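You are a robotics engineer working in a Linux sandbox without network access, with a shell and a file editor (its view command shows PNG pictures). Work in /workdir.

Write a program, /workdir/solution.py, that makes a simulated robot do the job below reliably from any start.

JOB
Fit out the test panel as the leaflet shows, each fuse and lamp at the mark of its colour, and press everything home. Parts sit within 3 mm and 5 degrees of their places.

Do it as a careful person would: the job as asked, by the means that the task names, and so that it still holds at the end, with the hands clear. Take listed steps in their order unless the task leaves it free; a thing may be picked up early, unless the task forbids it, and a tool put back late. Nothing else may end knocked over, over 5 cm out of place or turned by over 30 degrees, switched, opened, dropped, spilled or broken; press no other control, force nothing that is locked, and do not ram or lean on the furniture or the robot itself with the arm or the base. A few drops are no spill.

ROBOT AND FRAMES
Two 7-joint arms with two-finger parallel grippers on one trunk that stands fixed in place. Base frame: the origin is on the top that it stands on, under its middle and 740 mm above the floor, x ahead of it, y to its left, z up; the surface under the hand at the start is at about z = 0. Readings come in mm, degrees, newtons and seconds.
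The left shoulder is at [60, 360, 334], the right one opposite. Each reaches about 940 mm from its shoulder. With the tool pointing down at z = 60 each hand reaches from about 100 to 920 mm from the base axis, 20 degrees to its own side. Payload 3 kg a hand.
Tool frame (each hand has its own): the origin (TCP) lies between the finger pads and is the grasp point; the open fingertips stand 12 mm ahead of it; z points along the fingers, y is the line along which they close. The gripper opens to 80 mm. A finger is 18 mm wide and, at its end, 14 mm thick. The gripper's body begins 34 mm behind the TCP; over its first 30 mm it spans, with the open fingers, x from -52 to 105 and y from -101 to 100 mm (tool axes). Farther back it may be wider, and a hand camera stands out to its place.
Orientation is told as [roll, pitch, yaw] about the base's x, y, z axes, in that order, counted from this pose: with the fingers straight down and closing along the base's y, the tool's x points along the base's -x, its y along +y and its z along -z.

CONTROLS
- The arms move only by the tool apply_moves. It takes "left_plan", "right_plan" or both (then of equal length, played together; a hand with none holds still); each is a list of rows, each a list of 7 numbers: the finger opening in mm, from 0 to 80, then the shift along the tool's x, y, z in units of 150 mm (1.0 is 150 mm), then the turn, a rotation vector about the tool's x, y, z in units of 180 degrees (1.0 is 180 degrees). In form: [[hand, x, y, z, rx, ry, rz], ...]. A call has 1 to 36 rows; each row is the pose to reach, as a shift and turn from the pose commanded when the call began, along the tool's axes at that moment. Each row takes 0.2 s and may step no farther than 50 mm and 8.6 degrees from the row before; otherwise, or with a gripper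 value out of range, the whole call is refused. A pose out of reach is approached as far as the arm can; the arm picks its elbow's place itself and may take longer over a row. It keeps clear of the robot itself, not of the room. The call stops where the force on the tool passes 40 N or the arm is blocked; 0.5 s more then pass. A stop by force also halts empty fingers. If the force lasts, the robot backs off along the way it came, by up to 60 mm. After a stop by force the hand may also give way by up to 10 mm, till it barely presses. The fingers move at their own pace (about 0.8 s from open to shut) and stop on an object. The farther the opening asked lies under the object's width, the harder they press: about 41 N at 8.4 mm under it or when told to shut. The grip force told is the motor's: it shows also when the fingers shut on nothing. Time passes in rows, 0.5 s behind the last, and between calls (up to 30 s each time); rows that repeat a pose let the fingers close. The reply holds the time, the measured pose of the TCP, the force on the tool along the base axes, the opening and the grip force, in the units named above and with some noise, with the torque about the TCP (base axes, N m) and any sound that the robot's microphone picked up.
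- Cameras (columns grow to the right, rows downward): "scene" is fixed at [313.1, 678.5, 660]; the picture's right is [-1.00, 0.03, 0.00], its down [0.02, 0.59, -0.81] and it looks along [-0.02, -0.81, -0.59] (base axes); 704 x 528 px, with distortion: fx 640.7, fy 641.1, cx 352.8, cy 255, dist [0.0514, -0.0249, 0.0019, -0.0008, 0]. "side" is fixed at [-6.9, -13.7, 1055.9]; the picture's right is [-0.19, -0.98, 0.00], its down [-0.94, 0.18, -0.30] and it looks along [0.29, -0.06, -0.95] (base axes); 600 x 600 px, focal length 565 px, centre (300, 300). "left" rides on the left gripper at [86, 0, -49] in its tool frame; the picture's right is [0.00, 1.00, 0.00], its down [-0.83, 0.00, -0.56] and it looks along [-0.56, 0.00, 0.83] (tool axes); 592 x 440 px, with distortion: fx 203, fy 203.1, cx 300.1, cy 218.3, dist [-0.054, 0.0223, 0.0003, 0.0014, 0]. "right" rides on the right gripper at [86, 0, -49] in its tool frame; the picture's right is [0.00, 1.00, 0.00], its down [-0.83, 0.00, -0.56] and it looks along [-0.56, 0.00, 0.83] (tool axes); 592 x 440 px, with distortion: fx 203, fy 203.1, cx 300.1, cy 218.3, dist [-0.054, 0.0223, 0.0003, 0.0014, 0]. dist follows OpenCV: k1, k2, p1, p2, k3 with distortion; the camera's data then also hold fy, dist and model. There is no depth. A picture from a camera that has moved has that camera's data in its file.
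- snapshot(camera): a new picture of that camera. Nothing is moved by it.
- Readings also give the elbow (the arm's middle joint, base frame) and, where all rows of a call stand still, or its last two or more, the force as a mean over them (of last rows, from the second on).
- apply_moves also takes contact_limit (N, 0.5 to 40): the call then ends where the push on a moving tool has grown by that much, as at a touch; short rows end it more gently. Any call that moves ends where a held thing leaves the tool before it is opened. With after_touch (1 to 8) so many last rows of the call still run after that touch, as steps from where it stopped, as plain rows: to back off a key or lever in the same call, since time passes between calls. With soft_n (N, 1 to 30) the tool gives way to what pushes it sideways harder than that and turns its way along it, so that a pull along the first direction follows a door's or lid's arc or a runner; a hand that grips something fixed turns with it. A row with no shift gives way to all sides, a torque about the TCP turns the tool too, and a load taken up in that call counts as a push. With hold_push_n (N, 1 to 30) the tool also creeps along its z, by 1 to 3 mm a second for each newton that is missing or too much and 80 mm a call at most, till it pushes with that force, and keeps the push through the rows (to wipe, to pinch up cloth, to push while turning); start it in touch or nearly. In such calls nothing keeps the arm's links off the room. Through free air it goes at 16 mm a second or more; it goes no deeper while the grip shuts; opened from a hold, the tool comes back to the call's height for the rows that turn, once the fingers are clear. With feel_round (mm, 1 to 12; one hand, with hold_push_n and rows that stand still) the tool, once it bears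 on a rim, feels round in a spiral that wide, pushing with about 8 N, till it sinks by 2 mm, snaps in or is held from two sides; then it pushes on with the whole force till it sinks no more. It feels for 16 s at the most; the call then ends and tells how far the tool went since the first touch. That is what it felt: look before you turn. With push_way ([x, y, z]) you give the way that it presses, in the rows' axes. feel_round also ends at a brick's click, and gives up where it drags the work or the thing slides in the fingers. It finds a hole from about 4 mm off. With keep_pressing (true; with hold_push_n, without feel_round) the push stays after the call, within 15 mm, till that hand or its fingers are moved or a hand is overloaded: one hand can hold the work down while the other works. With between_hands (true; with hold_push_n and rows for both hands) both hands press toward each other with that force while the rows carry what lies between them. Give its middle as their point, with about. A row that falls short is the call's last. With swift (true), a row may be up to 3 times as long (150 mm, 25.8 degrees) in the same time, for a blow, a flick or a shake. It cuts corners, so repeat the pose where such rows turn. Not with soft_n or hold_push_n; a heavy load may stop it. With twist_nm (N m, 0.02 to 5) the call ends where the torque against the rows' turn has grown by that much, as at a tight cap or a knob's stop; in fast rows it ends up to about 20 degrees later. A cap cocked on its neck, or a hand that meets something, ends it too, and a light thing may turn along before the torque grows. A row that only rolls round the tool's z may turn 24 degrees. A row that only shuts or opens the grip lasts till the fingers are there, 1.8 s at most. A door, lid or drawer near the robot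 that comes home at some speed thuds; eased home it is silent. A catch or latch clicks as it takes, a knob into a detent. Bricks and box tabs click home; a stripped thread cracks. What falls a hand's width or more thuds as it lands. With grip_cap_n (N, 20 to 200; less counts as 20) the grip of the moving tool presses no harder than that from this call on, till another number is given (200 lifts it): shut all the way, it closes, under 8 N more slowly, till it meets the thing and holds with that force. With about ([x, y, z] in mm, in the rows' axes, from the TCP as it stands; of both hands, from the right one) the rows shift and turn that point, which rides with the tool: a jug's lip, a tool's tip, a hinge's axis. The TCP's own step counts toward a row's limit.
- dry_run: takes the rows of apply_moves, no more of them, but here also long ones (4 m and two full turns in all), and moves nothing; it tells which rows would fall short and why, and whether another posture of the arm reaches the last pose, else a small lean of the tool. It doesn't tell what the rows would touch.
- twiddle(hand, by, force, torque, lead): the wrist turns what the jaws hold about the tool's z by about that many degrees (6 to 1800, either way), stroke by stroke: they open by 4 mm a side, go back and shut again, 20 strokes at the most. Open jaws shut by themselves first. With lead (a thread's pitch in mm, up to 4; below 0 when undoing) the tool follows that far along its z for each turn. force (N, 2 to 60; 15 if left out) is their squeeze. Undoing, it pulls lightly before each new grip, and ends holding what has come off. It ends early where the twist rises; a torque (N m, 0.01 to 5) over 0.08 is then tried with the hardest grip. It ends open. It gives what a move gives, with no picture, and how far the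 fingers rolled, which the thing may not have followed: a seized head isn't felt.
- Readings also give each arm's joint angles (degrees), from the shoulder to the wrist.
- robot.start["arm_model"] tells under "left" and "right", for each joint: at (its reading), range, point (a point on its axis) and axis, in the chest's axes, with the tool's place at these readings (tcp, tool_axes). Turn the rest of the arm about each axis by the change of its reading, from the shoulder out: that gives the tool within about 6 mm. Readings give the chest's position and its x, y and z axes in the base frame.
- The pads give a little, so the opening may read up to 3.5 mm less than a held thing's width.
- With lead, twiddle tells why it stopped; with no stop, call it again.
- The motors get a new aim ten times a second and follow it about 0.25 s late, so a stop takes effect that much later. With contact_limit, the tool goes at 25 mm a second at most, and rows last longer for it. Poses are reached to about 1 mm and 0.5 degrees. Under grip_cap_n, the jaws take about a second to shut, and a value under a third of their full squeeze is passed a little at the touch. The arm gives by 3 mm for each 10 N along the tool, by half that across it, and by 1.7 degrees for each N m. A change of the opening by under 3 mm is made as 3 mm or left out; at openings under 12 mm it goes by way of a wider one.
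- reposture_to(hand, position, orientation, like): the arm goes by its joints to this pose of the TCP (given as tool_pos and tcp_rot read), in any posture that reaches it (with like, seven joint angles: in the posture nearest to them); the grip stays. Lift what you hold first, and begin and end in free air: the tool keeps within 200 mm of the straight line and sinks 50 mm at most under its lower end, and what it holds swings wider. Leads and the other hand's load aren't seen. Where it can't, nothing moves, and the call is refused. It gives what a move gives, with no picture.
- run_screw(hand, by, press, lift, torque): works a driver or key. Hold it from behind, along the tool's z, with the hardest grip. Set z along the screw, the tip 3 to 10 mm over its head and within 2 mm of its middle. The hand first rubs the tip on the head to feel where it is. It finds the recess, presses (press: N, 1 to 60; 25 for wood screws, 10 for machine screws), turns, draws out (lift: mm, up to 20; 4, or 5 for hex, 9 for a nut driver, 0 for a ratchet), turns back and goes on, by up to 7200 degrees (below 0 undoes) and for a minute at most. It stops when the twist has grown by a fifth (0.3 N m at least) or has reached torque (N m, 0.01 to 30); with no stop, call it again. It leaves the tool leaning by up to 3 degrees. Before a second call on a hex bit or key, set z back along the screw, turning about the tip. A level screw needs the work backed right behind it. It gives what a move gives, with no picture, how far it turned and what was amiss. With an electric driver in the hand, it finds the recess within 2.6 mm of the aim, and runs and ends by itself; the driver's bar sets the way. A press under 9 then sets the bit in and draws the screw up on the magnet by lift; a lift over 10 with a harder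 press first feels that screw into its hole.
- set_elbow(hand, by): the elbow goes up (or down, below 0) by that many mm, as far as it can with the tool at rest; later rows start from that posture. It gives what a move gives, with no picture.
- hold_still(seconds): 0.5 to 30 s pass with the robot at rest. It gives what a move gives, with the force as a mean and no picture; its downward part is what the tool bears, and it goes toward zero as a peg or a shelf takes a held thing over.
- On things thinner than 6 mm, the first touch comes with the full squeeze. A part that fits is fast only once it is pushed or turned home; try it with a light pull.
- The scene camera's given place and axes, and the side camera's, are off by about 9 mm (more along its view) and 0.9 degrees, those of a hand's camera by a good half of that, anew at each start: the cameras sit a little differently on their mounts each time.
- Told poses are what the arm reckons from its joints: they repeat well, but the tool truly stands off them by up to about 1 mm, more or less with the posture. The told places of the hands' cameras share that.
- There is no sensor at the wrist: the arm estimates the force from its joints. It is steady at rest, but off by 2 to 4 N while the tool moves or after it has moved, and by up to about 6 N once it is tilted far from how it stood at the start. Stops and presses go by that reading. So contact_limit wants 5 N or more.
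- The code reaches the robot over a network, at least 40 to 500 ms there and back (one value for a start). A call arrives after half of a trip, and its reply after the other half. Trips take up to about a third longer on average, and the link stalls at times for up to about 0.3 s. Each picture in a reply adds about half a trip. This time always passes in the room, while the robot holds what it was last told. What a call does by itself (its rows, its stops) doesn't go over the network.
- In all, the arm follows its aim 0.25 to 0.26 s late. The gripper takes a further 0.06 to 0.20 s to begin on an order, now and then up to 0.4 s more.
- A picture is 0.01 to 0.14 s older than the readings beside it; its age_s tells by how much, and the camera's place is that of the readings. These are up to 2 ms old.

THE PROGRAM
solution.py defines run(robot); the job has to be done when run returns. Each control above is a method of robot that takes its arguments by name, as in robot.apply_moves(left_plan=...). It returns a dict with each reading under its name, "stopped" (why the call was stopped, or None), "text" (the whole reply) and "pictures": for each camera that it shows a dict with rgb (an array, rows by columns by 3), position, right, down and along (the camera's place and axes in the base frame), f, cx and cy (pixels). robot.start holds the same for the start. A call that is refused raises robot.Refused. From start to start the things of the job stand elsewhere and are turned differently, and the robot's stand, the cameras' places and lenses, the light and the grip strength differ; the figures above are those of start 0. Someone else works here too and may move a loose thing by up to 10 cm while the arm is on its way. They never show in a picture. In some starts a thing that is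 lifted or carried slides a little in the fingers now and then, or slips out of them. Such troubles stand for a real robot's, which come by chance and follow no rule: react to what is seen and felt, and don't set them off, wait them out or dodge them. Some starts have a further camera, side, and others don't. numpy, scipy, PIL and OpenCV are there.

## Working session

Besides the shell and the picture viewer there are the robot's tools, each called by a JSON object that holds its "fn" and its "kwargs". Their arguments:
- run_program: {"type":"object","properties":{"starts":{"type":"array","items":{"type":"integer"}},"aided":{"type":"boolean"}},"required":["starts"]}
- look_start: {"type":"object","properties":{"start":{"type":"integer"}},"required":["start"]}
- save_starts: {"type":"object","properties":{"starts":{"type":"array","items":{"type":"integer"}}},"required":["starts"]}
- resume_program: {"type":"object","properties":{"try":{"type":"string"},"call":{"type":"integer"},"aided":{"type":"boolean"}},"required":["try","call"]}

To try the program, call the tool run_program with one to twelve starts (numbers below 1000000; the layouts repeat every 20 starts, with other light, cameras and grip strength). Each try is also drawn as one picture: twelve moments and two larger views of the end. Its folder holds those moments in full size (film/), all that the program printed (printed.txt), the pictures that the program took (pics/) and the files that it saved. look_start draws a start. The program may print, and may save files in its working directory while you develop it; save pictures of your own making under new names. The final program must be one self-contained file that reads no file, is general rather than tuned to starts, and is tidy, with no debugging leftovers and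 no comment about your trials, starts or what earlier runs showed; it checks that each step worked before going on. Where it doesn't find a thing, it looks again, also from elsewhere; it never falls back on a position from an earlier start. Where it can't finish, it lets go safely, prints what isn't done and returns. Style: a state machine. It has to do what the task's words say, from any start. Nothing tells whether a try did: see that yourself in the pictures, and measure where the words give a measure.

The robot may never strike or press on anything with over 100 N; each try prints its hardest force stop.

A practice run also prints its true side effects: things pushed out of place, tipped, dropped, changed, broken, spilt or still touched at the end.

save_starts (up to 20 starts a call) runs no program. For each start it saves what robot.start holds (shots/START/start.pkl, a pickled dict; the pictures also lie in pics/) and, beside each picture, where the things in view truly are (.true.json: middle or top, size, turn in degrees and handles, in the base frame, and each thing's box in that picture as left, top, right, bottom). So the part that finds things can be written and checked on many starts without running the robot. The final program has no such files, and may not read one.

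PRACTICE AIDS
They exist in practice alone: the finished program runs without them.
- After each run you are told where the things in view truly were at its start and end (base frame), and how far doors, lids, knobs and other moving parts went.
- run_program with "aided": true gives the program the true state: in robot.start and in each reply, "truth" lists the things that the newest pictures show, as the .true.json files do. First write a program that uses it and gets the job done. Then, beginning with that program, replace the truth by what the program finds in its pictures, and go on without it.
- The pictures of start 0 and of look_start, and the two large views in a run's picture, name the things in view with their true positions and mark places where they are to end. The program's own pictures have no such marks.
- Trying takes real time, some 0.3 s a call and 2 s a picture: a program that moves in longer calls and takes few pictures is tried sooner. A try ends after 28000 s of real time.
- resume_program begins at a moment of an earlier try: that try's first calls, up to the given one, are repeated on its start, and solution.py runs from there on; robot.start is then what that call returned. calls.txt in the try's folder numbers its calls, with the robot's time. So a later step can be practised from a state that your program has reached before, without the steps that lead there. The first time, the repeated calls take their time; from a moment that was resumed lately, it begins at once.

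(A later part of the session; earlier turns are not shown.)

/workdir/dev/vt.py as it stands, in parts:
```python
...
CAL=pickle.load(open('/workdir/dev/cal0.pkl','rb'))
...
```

View /workdir/pics/a.png

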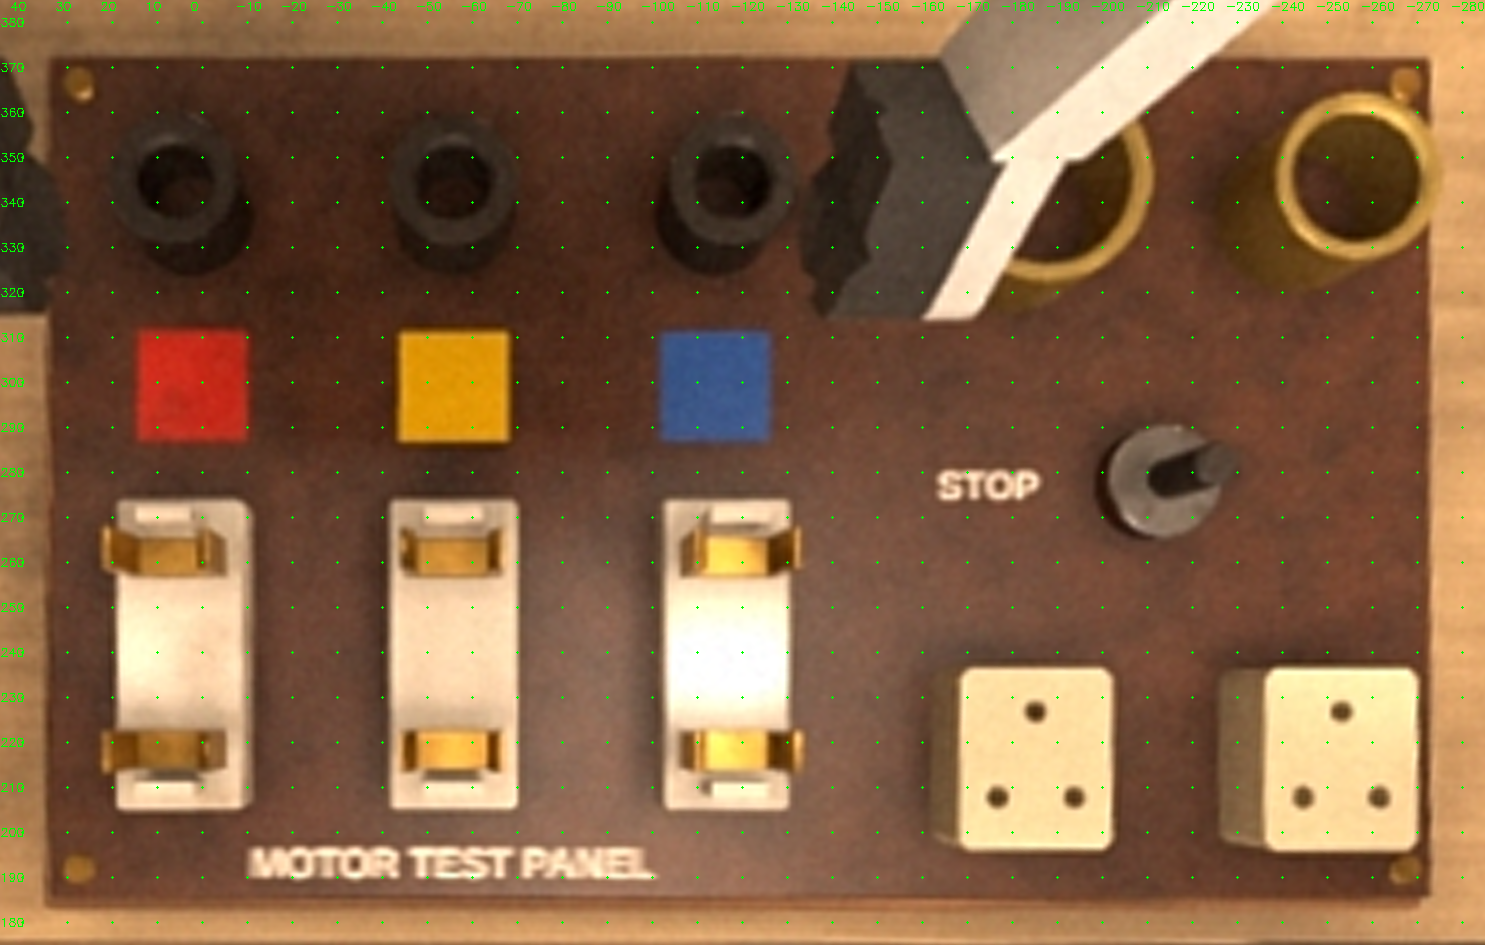

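View /workdir/pics/b.png

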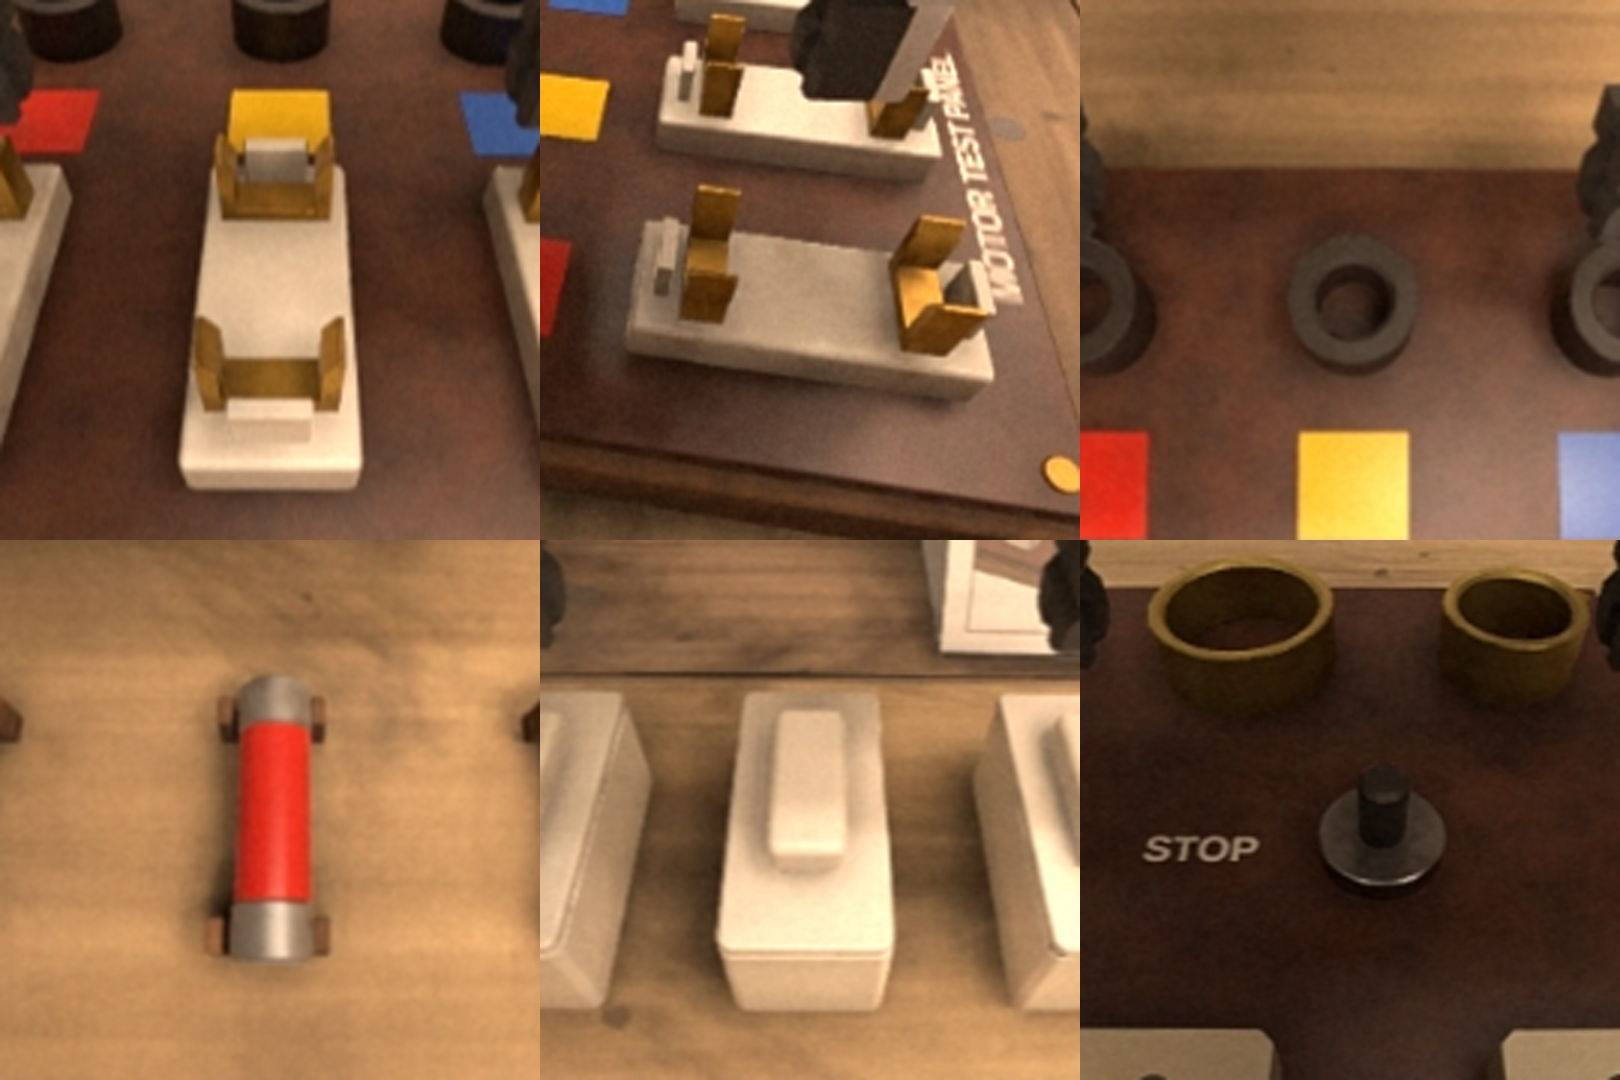

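```bash
cd /workdir/dev; cat > ef.py <<'EOF'
import numpy as np, cv2, pickle
from scipy.spatial.transform import Rotation as Rot
from scipy.optimize import least_squares
from scipy.ndimage import map_coordinates
class View:
    def __init__(s,pic,R,c):
        s.pic,s.R,s.c=pic,R,c
        s.img=cv2.GaussianBlur(pic['rgb'].astype(np.float32),(0,0),0.6)
    def px(s,P):
        p=s.pic;Q=(P-s.c)@s.R;z=np.maximum(Q[...,2],1);x=Q[...,0]/z;y=Q[...,1]/z
        k1,k2,p1,p2,k3=p['dist'];r=x*x+y*y;g=1+r*(k1+r*(k2+r*k3))
        return np.stack([p['f']*(x*g+2*p1*x*y+p2*(r+2*x*x))+p['cx'],p['fy']*(y*g+p1*(r+2*y*y)+2*p2*x*y)+p['cy']],-1)
class Shape:
    def __init__(s): s.V=np.zeros((0,3));s.E=[];s.H=[]
    def add(s,P):
        n=len(s.V);s.V=np.vstack([s.V,P]);return np.arange(n,len(s.V))
    def loop(s,P):
        i=s.add(P);s.E+=list(zip(i,np.roll(i,-1)));return s
    def line(s,P):
        i=s.add(P);s.E+=list(zip(i[:-1],i[1:]));return s
    def hull(s,*P): s.H.append(s.add(np.vstack(P)));return s
def circle(x,y,z,r,n=32):
    a=np.arange(n)*2*np.pi/n;return np.c_[x+r*np.cos(a),y+r*np.sin(a),np.full(n,z)]
def rect(x,y,z,a,b): return np.array([[x+a/2,y+b/2,z],[x-a/2,y+b/2,z],[x-a/2,y-b/2,z],[x+a/2,y-b/2,z]])
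def samples(v,sh,gap=2.0,trim=1.5):
    Q=(sh.V-v.c)@v.R;U=(Q[:,:2]/np.maximum(Q[:,2:],1)).astype(np.float32);E=list(sh.E)
    for h in sh.H:
        k=h[cv2.convexHull(U[h],returnPoints=False).ravel()];E+=list(zip(k,np.roll(k,-1)))
    I,J,T=[],[],[];uv=v.px(sh.V)
    for i,j in E:
        l=np.linalg.norm(uv[i]-uv[j])
        if l>400 or l<.2 or min(Q[i,2],Q[j,2])<10 : continue
        t=np.linspace(trim/l,1-trim/l,int(l/gap)) if l>3*trim+2 else [.5]
        I+=[i]*len(t);J+=[j]*len(t);T+=list(t)
    return np.array(I,int),np.array(J,int),np.array(T)[:,None]
def measure(v,sh,reach,rowmax=275):
    I,J,T=samples(v,sh)
    if not len(I): return None
    P=sh.V[I]*(1-T)+sh.V[J]*T;u=v.px(P);d=v.px(P+(sh.V[J]-sh.V[I])*1e-3)-u;d/=np.linalg.norm(d,axis=1)[:,None]+1e-12
    n=d[:,::-1]*[1,-1];s=np.arange(-reach-1,reach+1.01,.25)
    W=(u[:,None]+n[:,None]*s[:,None]).astype(np.float32)
    prof=np.stack([map_coordinates(v.img[...,c],[W[...,1],W[...,0]],order=1,mode='nearest') for c in range(3)],-1)
    g=np.linalg.norm(prof[:,6:]-prof[:,:-6],axis=2);s=s[3:-3]
    g=cv2.GaussianBlur(g,(9,1),1.5)
    k=np.argmax(g*np.exp(-.5*(s/(reach*1.2))**2),1);ar=np.arange(len(k))
    for _ in range(4):
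        k=np.clip(k,1,len(s)-2);k=k+(g[ar,k+1]>g[ar,k])-(g[ar,k-1]>g[ar,k]).astype(int)
    ok=(k>0)&(k<len(s)-1);k=np.clip(k,1,len(s)-2)
    a,b,c=g[ar,k-1],g[ar,k],g[ar,k+1];off=s[k]+.125*np.clip((a-c)/(a-2*b+c-1e-9),-1,1)
    ok&=(b>5)&(u[:,0]>6)&(u[:,0]<585)&(u[:,1]>6)&(u[:,1]<rowmax)
    return I[ok],J[ok],T[ok],(u+n*off[:,None])[ok],n[ok],np.minimum(b[ok]/25,1)
def fit(views,fn,x0,sig=5,reach=(4,3,2,1.5,1.5),rowmax=275):
    x=np.array(x0,float);x0=x.copy()
    for r in reach:
        sh=fn(x);M=[(v,measure(v,sh,r,rowmax)) for v in views];M=[m for m in M if m[1] is not None]
        def f(x):
            V=fn(x).V
            return np.concatenate([((v.px(V[I]*(1-T)+V[J]*T)-u)*n).sum(1)*w for v,(I,J,T,u,n,w) in M]+[(x-x0)/sig*.3])
        s=least_squares(f,x,loss='cauchy',f_scale=r/4,max_nfev=8);x=s.x
    return x,np.median(abs(s.fun))
def draw(v,sh,sc=5,pad=12,size=None):
    I,J,T=samples(v,sh,1.0,0.3);u=v.px(sh.V[I]*(1-T)+sh.V[J]*T)
    c=(u.min(0)+u.max(0))/2;r=int(np.ptp(u,axis=0).max()/2+pad)
    if size: sc=size/(2*r)
    n=int(round(2*r*sc));A=np.array([[-sc,0,n/2+sc*c[0]],[0,-sc,n/2+sc*c[1]]])
    im=cv2.warpAffine(v.pic['rgb'][...,::-1].copy(),A,(n,n),flags=cv2.INTER_CUBIC)
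    for q in u@A[:,:2].T+A[:,2]: cv2.circle(im,(int(round(q[0])),int(round(q[1]))),1,(0,255,0),-1)
    return im
from vt import CAL
VW={t:View(v['pic'],v['R'],v['c']) for t,v in CAL.items()}
def near(P,dmax=190,side='LR'):
    o=[]
    for t,v in VW.items():
        u=v.px(np.array(P,float))
        if t[0] in side and np.linalg.norm(v.c-P)<dmax and 60<u[0]<530 and 30<u[1]<255 and t[1]!='o': o.append(t)
    return o
def sheet(ims,n=5):
    ims=list(ims);ims+=[ims[0]*0]*(-len(ims)%n)
    return np.vstack([np.hstack(ims[i:i+n]) for i in range(0,len(ims),n)])
EOF
cat > m1.py <<'EOF'
from ef import *
np.set_printoptions(suppress=True,precision=2,linewidth=150)
ims=[]
def go(name,fn,x0,side='LR',show=True):
    P=fn(np.array(x0,float)).V.mean(0);ts=near(P,side=side)
    x,e=fit([VW[t] for t in ts],fn,x0);print(name,x,round(e,2),ts)
    if show:
        ts=sorted(ts,key=lambda t:np.linalg.norm(VW[t].c-P))
        ims.extend(draw(VW[t],fn(x),size=300) for t in ts[:2])
for y in (2,-56,-114):
    go('mark',lambda p:Shape().loop(rect(*p)),[300,y,36,24,24],show=False)
for y in (2,-56,-114):
    go('base',lambda p:Shape().loop(rect(*p)),[238,y,44,66,26],show=y==-56)
for y in (2,-56,-114):
    go('holder',lambda p:Shape().loop(circle(*p[:4])).loop(circle(*p[:3],p[4])),[338,y,48,13.5,7.5],show=y==-56)
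go('ringb',lambda p:Shape().loop(circle(*p[:4])).loop(circle(*p[:3],p[4])),[338,-176,52,21,18])
go('rings',lambda p:Shape().loop(circle(*p[:4])).loop(circle(*p[:3],p[4])),[338,-241,52,16.5,13.5])
for y in (-176,-240):
    go('sock',lambda p:Shape().loop(rect(*p[:5])).loop(circle(p[0]+p[5],p[1],p[2],p[8],12)).loop(circle(p[0]+p[6],p[1]+p[7],p[2],p[8],12)).loop(circle(p[0]+p[6],p[1]-p[7],p[2],p[8],12)),[218,y,48,38,32,10,-8,8,2.2],show=y==-176)
go('washer',lambda p:Shape().loop(circle(*p)),[276,-208,40,12])
go('shaft',lambda p:Shape().hull(circle(*p),circle(p[0],p[1],40,p[3])),[276,-208,56,4.5])
go('plate',lambda p:Shape().loop(rect(*p)),[280,-120,36,188,308])
cv2.imwrite('../pics/a.png',sheet(ims,6))
EOF
python3 m1.py
```

```text
mark [299.09   2.29  36.7   24.16  24.16] 0.16 ['L6', 'L7', 'L12', 'L13', 'L14', 'L16', 'R17']
mark [299.75 -55.71  35.32  24.21  24.52] 0.23 ['L8', 'L13', 'L14', 'L16', 'L18', 'R15', 'R16', 'R17']
mark [ 299.6  -114.21   35.65   24.29   24.21] 0.29 ['L13', 'L14', 'L15', 'L16', 'L17', 'R12', 'R13', 'R15', 'R16', 'R17']
base [239.15   2.13  45.32  65.62  26.77] 0.16 ['L8', 'L11', 'L12', 'L13', 'L18', 'R17']
base [239.15 -55.76  45.16  65.65  26.74] 0.11 ['L8', 'L11', 'L13', 'L18', 'R17']
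base [ 239.26 -114.14   44.58   65.74   27.  ] 0.29 ['L8', 'L11', 'L13', 'L15', 'L17', 'L18', 'R8', 'R11', 'R12', 'R15', 'R17']
holder [337.06   2.25  49.38  13.11   7.66] 0.14 ['L6', 'L7', 'L12', 'L14']
holder [336.75 -55.84  49.67  13.14   7.74] 0.25 ['L8', 'L14', 'L16', 'L18', 'R15', 'R16']
holder [ 337.79 -114.22   48.76   13.3     7.71] 0.31 ['L14', 'L15', 'L16', 'R13', 'R15', 'R16']
ringb [ 338.85 -176.83   50.34   20.23   20.22] 0.4 ['L14', 'L15', 'L16', 'R8', 'R13', 'R14', 'R15', 'R16']
rings [ 339.27 -241.74   50.16   15.49   15.49] 0.42 ['L16', 'R8', 'R13', 'R14', 'R16']
sock [ 217.36 -178.76   47.79   37.84   31.83   10.14   -7.87    7.99    2.42] 0.15 ['L10', 'L13', 'L15', 'L17', 'R9', 'R10', 'R11', 'R12', 'R14', 'R15', 'R17']
sock [ 217.41 -242.84   48.01   37.79   31.72   10.03   -7.95    7.98    2.43] 0.11 ['L17', 'R2', 'R9', 'R10', 'R11', 'R12', 'R14']
washer [ 277.48 -210.9    41.57   11.72] 0.24 ['L15', 'L16', 'L17', 'R8', 'R11', 'R12', 'R13', 'R14', 'R15', 'R16']
shaft [ 277.06 -209.79   54.92    4.35] 0.43 ['L15', 'L16', 'L17', 'R8', 'R11', 'R12', 'R13', 'R14', 'R15', 'R16']
plate [ 276.41 -120.07   36.62  190.7   307.89] 0.18 ['L8', 'L13', 'L14', 'L15', 'L16', 'L17', 'L18', 'R11', 'R12', 'R13', 'R15', 'R16', 'R17']Traceback (most recent call last):
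  File "/workdir/dev/m1.py", line 22, in <module>
    go('plate',lambda p:Shape().loop(rect(*p)),[280,-120,36,188,308])
    ~~^^^^^^^^^^^^^^^^^^^^^^^^^^^^^^^^^^^^^^^^^^^^^^^^^^^^^^^^^^^^^^^
  File "/workdir/dev/m1.py", line 9, in go
    ims.extend(draw(VW[t],fn(x),size=300) for t in ts[:2])
    ~~~~~~~~~~^^^^^^^^^^^^^^^^^^^^^^^^^^^^^^^^^^^^^^^^^^^^
  File "/workdir/dev/m1.py", line 9, in <genexpr>
    ims.extend(draw(VW[t],fn(x),size=300) for t in ts[:2])
               ~~~~^^^^^^^^^^^^^^^^^^^^^^
  File "/workdir/dev/ef.py", line 63, in draw
    c=(u.min(0)+u.max(0))/2;r=int(np.ptp(u,axis=0).max()/2+pad)
       ~~~~~^^^
    return umr_minimum(a, axis, None, out, keepdims, initial, where)
ValueError: zero-size array to reduction operation minimum which has no identity
```

View /workdir/pics/a.png

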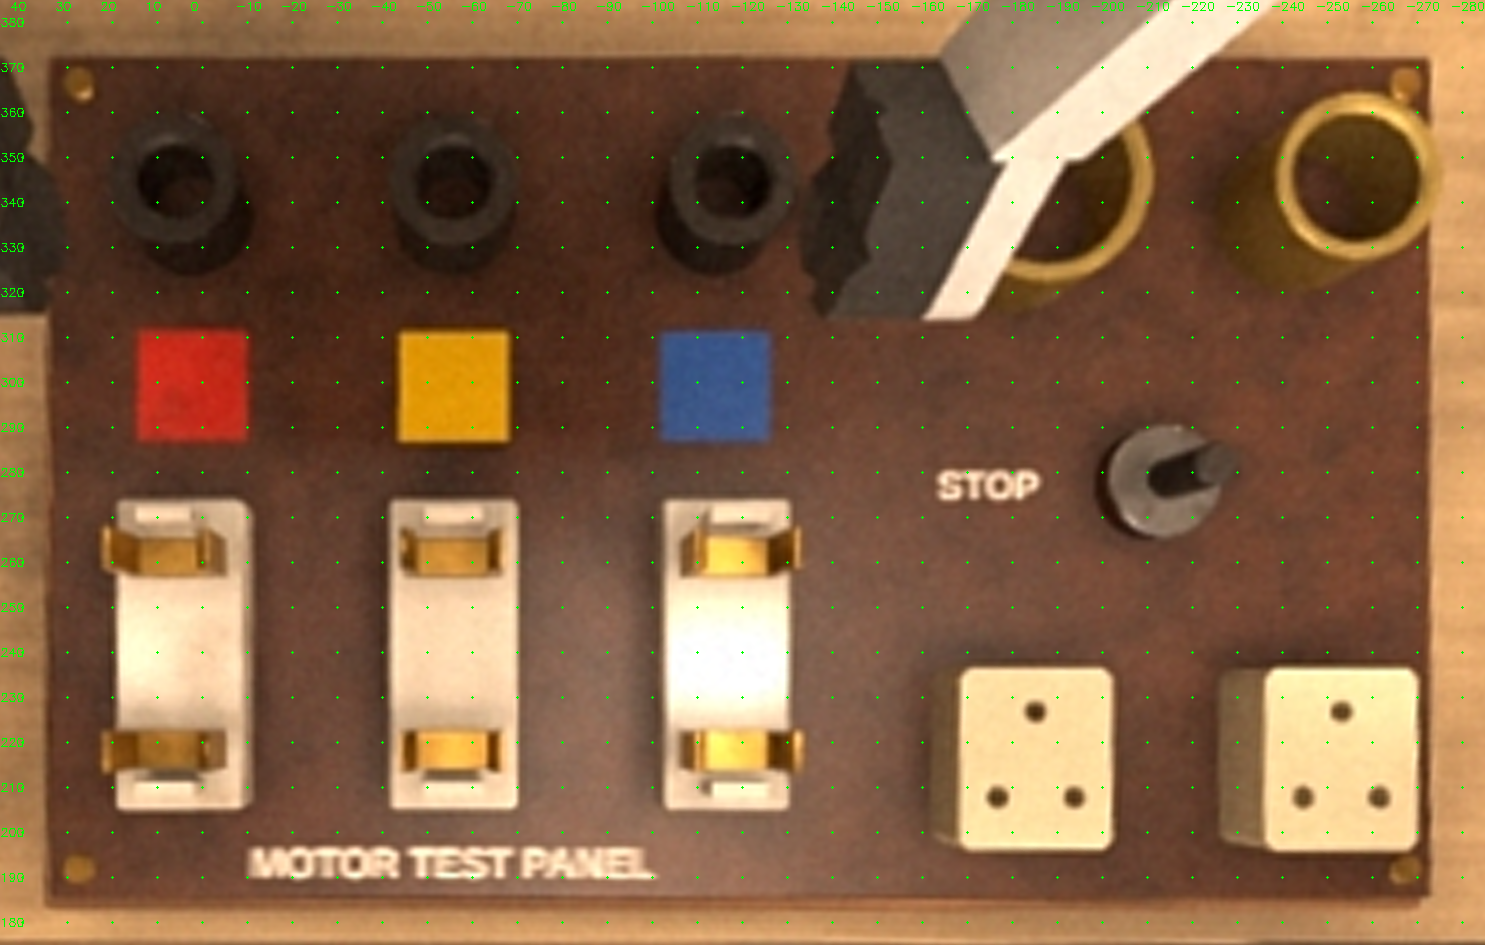

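```bash
cd /workdir/dev; cat > m1.py <<'EOF'
from ef import *
np.set_printoptions(suppress=True,precision=2,linewidth=150)
ims=[]
def go(name,fn,x0,side='LR',show=True,reach=(3,2,1.5,1.5,1.5),dmax=190):
    P=fn(np.array(x0,float)).V.mean(0);ts=near(P,dmax,side=side)
    x,e=fit([VW[t] for t in ts],fn,x0,reach=reach);print(name,x,round(e,2),ts)
    if show:
        ts=sorted(ts,key=lambda t:np.linalg.norm(VW[t].c-P))
        ims.extend(draw(VW[t],fn(x),size=300) for t in ts[:2])
def cx(x,y,z,r,n=24):
    a=np.arange(n)*2*np.pi/n;return np.c_[np.full(n,x),y+r*np.cos(a),z+r*np.sin(a)]
if __name__=='__main__':
  r1=(1.5,1.5,1.2,1.2,1.2)
  go('base',lambda p:Shape().loop(rect(*p)),[239,-56,45,66,26])
  go('holder',lambda p:Shape().loop(circle(*p[:4])).loop(circle(*p[:3],p[4])),[337.3,-56,49,13,7.6],reach=r1)
  go('ringb',lambda p:Shape().loop(circle(*p[:4])).loop(circle(*p[:3],p[4])),[337.4,-178.8,52,21.5,18],reach=r1)
  go('rings',lambda p:Shape().loop(circle(*p[:4])).loop(circle(*p[:3],p[4])),[337.4,-242.8,52,17,13.5],reach=r1)
  go('shaft',lambda p:Shape().hull(circle(*p),circle(p[0],p[1],42,p[3])),[277.4,-210.9,59,4.5])
  go('fuse',lambda p:Shape().hull(cx(p[0]-p[3]/2,*p[1:3],p[4]),cx(p[0]+p[3]/2,*p[1:3],p[4])),[280,159,24,51,7])
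  go('band',lambda p:Shape().hull(cx(p[0]-p[3]/2,*p[1:3],p[4]),cx(p[0]+p[3]/2,*p[1:3],p[4])),[280,159,24,32,6.5])
  go('cover',lambda p:Shape().hull(rect(*p[:5]),rect(p[0],p[1],12,p[3],p[4])),[400,160,48,73,34])
  go('covergrip',lambda p:Shape().loop(rect(*p[:5])),[400,160,54,42,13])
  go('bigcap',lambda p:Shape().hull(circle(*p),circle(p[0],p[1],12,p[3])),[325,-355,76,17.5])
  go('smallcap',lambda p:Shape().hull(circle(*p),circle(p[0],p[1],12,p[3])),[325,-435,64,13])
  go('relay',lambda p:Shape().loop(rect(*p[:5])).loop(rect(p[0]+p[5],p[1],p[2],p[6],p[7])),[235,-355,67,34,28,-11,6,14])
  go('knob',lambda p:Shape().hull(circle(p[0],p[1],p[2],p[3]),circle(p[0],p[1],p[4],16),circle(p[0],p[1],p[5],16)),[410,-395,38,12,34,28])
  go('lamp',lambda p:Shape().hull(circle(p[0],p[1],p[2],p[3]),circle(p[0],p[1],p[4],p[5]),circle(p[0],p[1],p[6],p[7]),circle(p[0],p[1],p[8],p[7])),[205,160,50.5,3,47,7,40,11,27],dmax=230)
  cv2.imwrite('../pics/a.png',sheet(ims,6))
EOF
python3 m1.py
```

```text
base [239.15 -55.76  45.16  65.65  26.74] 0.11 ['L8', 'L11', 'L13', 'L18', 'R17']
holder [336.62 -55.83  49.73  13.02   7.75] 0.18 ['L8', 'L14', 'L16', 'L18', 'R15', 'R16']
ringb [ 337.58 -178.81   50.84   21.73   18.22] 0.33 ['L14', 'L15', 'L16', 'R8', 'R13', 'R14', 'R15', 'R16']
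rings [ 337.31 -243.01   51.45   16.98   13.45] 0.25 ['L16', 'R8', 'R13', 'R14', 'R16']
shaft [ 277.44 -210.85   55.38    4.44] 0.17 ['L15', 'L16', 'L17', 'R8', 'R9', 'R11', 'R12', 'R13', 'R14', 'R15', 'R16']
fuse [279.63 159.36  22.52  50.61   6.62] 0.31 ['L1', 'L3', 'L4']
band [278.83 159.12  26.88  29.66   6.2 ] 0.18 ['L1', 'L3', 'L4']
cover [399.35 159.95  48.4   73.29  32.96] 0.17 ['L5', 'L7']
covergrip [400.11 159.98  53.19  42.74  14.32] 0.17 ['L5', 'L7']
bigcap [ 324.8  -355.16   73.17   17.07] 0.27 ['R4', 'R5', 'R6', 'R7']
smallcap [ 324.18 -435.83   61.24   12.84] 0.19 ['R3', 'R4', 'R5', 'R6']
relay [ 234.45 -355.98   66.05   32.13   26.17  -11.25    5.88   12.44] 0.22 ['R1', 'R3']
knob [ 409.45 -395.98   38.09   11.32   32.03   23.88] 0.11 ['R5', 'R7']
lamp [204.04 160.15  49.41   6.44  46.85   8.49  41.93  10.77  25.94] 0.18 ['L1', 'L2', 'L6']
```

View /workdir/pics/a.png

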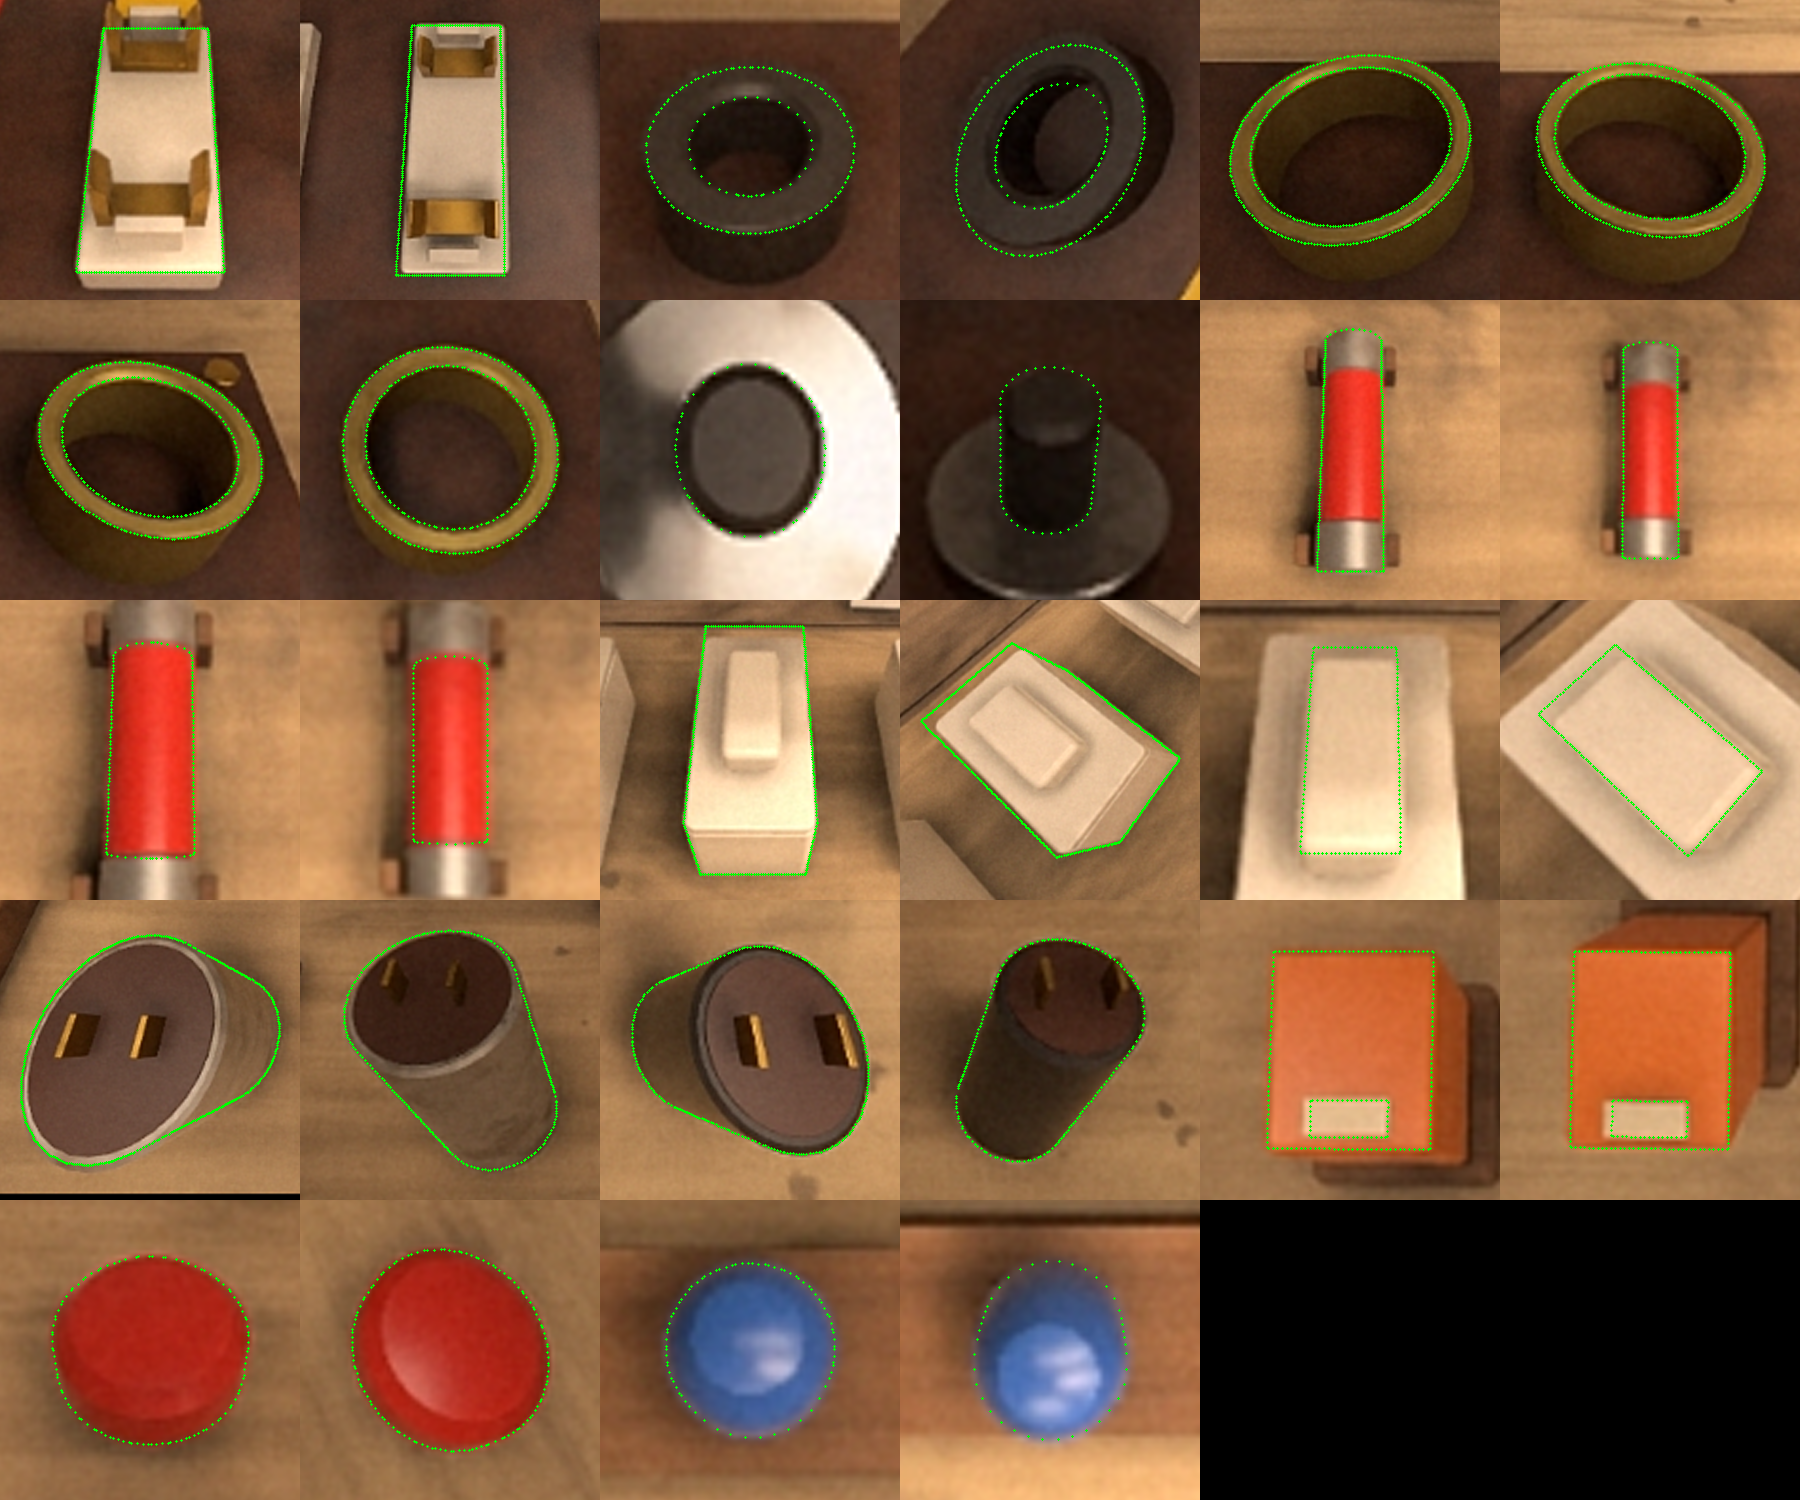

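```bash
cd /workdir/dev; python3 -c "
from ef import *
LOG=pickle.load(open('../runs/006_start0/log.pkl','rb'))
p=LOG[-1][1]['pictures']['scene'];v=View(p,np.array([p['right'],p['down'],p['along']]).T,p['position'])
u=v.px(np.array([313,-100,190.]));print(u)
a=cv2.resize(cv2.getRectSubPix(p['rgb'],(200,200),tuple(map(float,u)))[...,::-1],None,fx=4,fy=4,interpolation=cv2.INTER_CUBIC)
b=[cv2.resize(VW['Ro%d'%o].pic['rgb'][::-1,::-1,::-1][:200,96:496],None,fx=2,fy=2,interpolation=cv2.INTER_CUBIC) for o in (40,0)]
cv2.imwrite('../pics/a.png',np.hstack([a,np.vstack(b)]))
"
```

```text
[338.76467889 197.72088518]
```

View /workdir/pics/a.png

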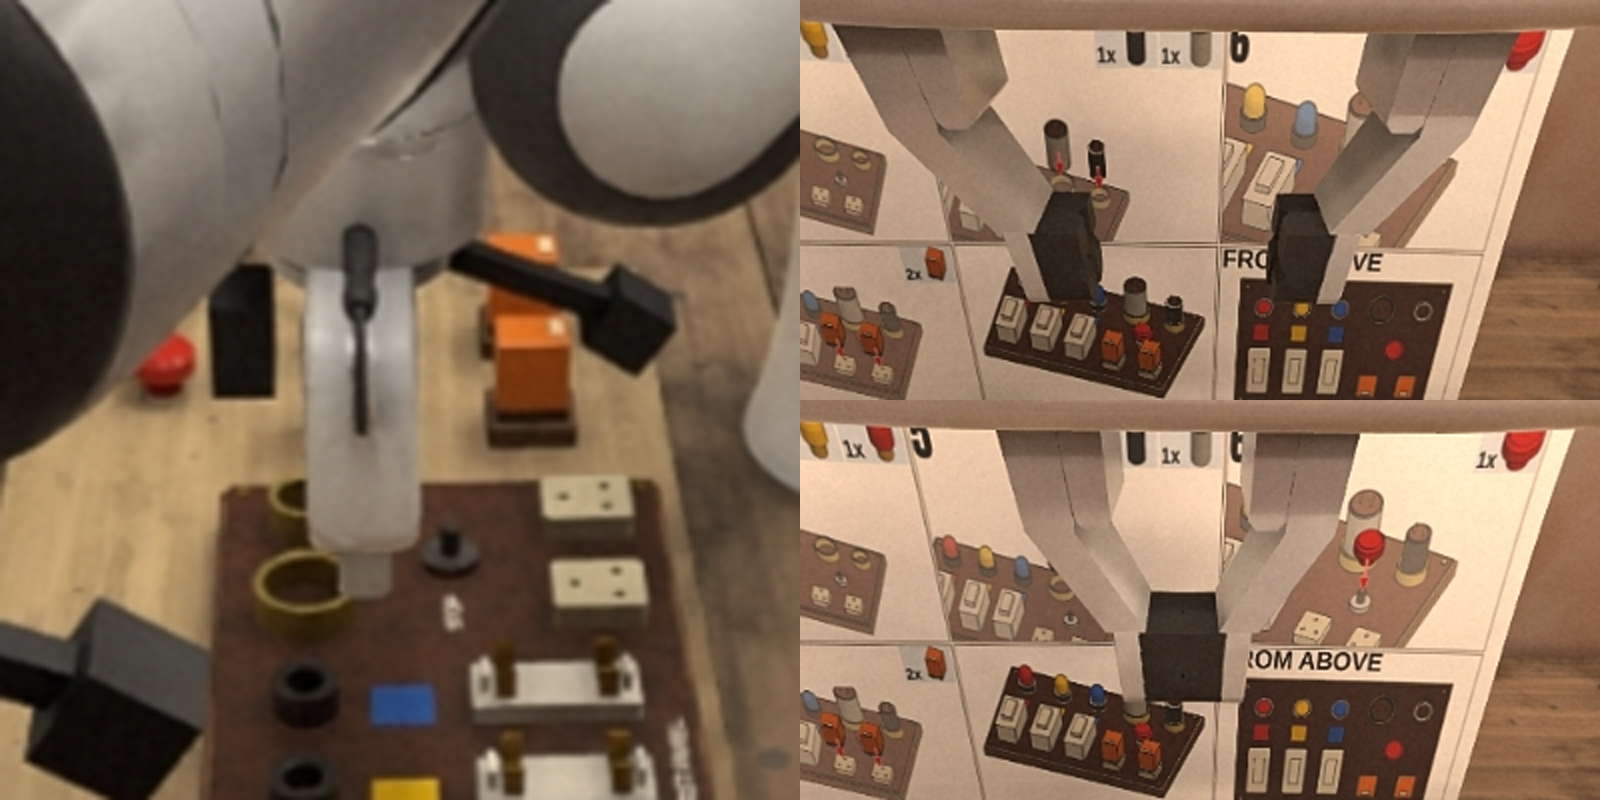

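```bash
cd /workdir; cat > dev/base2.py <<'EOF'
import numpy as np, cv2, pickle, math, time
from scipy.spatial.transform import Rotation as Rot
DOWN = np.diag([-1.0, 1.0, -1.0])
def rot(roll=0, pitch=0, yaw=0):
    return Rot.from_euler('xyz', [roll, pitch, yaw], degrees=True).as_matrix() @ DOWN
LOG=[]
STD=('t:','left_','right_','chest','right joints','left joints')
class Arm:
    def __init__(s, robot, side):
        s.robot, s.side = robot, side
        s.sync(robot.start); s.open=float(np.clip(robot.start[side+'_opening'],0,80))
    def sync(s, r):
        s.p = np.array(r[s.side+'_tool_pos'], float); s.R = rot(*r[s.side+'_tcp_rot']); s.last=r
        s.F=np.array(r.get(s.side+'_mean force',r[s.side+'_contact_force'])); s.w=r[s.side+'_opening']
        s.extra=[l for l in r['text'].split('\n') if not l.startswith(STD)]
    def rows(s, d, w=(0,0,0), step=45, hold=1, **kw):
        d=s.R.T@np.array(d,float); w=np.array(w,float)
        n = max(1, int(np.ceil(max(np.linalg.norm(d)/step, np.linalg.norm(w)/8.0))))
        n=min(n,36-hold)
        rows = [[float(s.open), *(d*i/n/150), *(w*i/n/180)] for i in range(1, n+1)]
        rows += [rows[-1]]*hold
        r = s.robot.apply_moves(**{s.side+'_plan': [[float(v) for v in x] for x in rows]}, **kw)
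        s.sync(r)
        if s.extra: print('   !',s.extra)
        return r
    def go(s, p=None, R=None, opening=None, **kw):
        p = s.p if p is None else np.array(p, float); R = s.R if R is None else R
        if opening is not None: s.open=opening
        return s.rows(p-s.p, Rot.from_matrix(s.R.T @ R).as_rotvec(degrees=True), **kw)
    def grip(s,o,**kw):
        s.open=o; return s.rows([0,0,0],hold=2,**kw)
    def show(s,tag):
        r=s.last; print(tag,'t',r['t'],s.p,r[s.side+'_tcp_rot'],'F',s.F.round(1),'op',s.w,r[s.side+'_gripper_force'],'J',np.round(r[s.side+'_joint angles']))
    def snap(s,tag,cam=None):
        r=s.robot.snapshot(camera=cam or s.side); r['read']=s.last; LOG.append((tag,r)); return r
def dump():
    pickle.dump(LOG, open('log.pkl','wb'))
def truth(r,name,p):
    t=[t for t in r.get('truth',[]) if name in t['name']]
    if not t: return None
    t=min(t,key=lambda t:np.linalg.norm(np.array(t['centre'][:2])-p[:2])); return t['centre'],t['yaw'],t['tilt'],t['foot_top_z']
EOF
cat > dev/e5.py <<'EOF'
def run(robot):
    L=Arm(robot,'left'); R=Arm(robot,'right')
    R.go([450,-450,300]); L.go([400,160,260])
    jobs=[(L,'red fuse',[280,159.3,30.5],14,15,0,[240,2],72,True),
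          (L,'yellow fuse',[280,94.3,30.5],14,15,0,[240,-56],72,False),
          (L,'blue fuse',[280,224.3,30.5],14,15,0,[240,-114],72,False),
          (L,'cover',[400,95,45],34,15,0,[240,-114],96,True),
          (L,'cover',[400,160,45],34,15,0,[240,-56],96,False),
          (L,'cover',[400,225,45],34,15,0,[240,2],96,False),
          (L,'red pilot',[205,95,44],22,25,0,[338,2],85,True),
          (L,'blue pilot',[205,160,44],22,25,0,[338,-114],85,False),
          (L,'yellow pilot',[205,225,44],22,25,0,[338,-56],85,False),
          (R,'small can',[325,-435,54],26,15,0,[338,-242],97,True),
          (R,'big can',[325,-355,64],35,15,0,[338,-178],107,False),
          (R,'knob',[410,-395,37],32,0,-15,[278,-210],85,True),
          (R,'relay',[235,-355,57],28,28,0,[218,-178],96,True),
          (R,'relay',[235,-435,57],28,28,0,[218,-242],96,False)]
    for A,name,p,w,pitch,yaw,q,z0,fine in jobs:
        if name=='small can': L.go([400,250,250],rot()); R.go([400,-400,200])
        print('=====',name); p=np.array(p,float); RR=rot(0,pitch,yaw); H=130 if A is L else 165
        A.go([*A.p[:2],H]); A.go([*p[:2],H],RR,opening=w+14); A.go(p+[0,0,45],RR); A.snap(name+' pre')
        A.go(p+[0,0,12],RR,step=15); A.go(p,RR,step=6,contact_limit=10); A.show('at')
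        A.grip(0); A.show('grip'); r=A.snap(name+' grip')
        A.rows([0,0,20],step=8); A.go([*p[:2],H],RR); A.show('lift'); r=A.snap(name+' held'); print(truth(r,name,A.p))
        A.go([*q,H],RR); A.go([*q,z0+4],RR,step=20); A.go([*q,z0],RR,hold=2); A.show('over'); r=A.snap(name+' over'); print(truth(r,name,A.p))
        if fine: A.snap(name+' overscene','scene')
        F0=A.F.copy(); out=[]
        for i in range(45 if fine else 22):
            A.rows([0,0,-1 if fine else -2],hold=2); out.append(f'{A.p[2]:.1f}:{A.F[2]-F0[2]:.0f}')
            if A.F[2]-F0[2]>28 or A.last['stopped']: break
        print(' '.join(out)); A.show('in')
        A.grip(w+8); A.rows([0,0,40],step=15); r=A.snap(name+' done'); print(truth(r,name,A.p))
    R.go([*R.p[:2],170]); R.go([400,-400,250]); robot.snapshot(camera='scene')
    dump()
EOF
cat dev/base2.py dev/e5.py > solution.py
```

```text
(no output)
```

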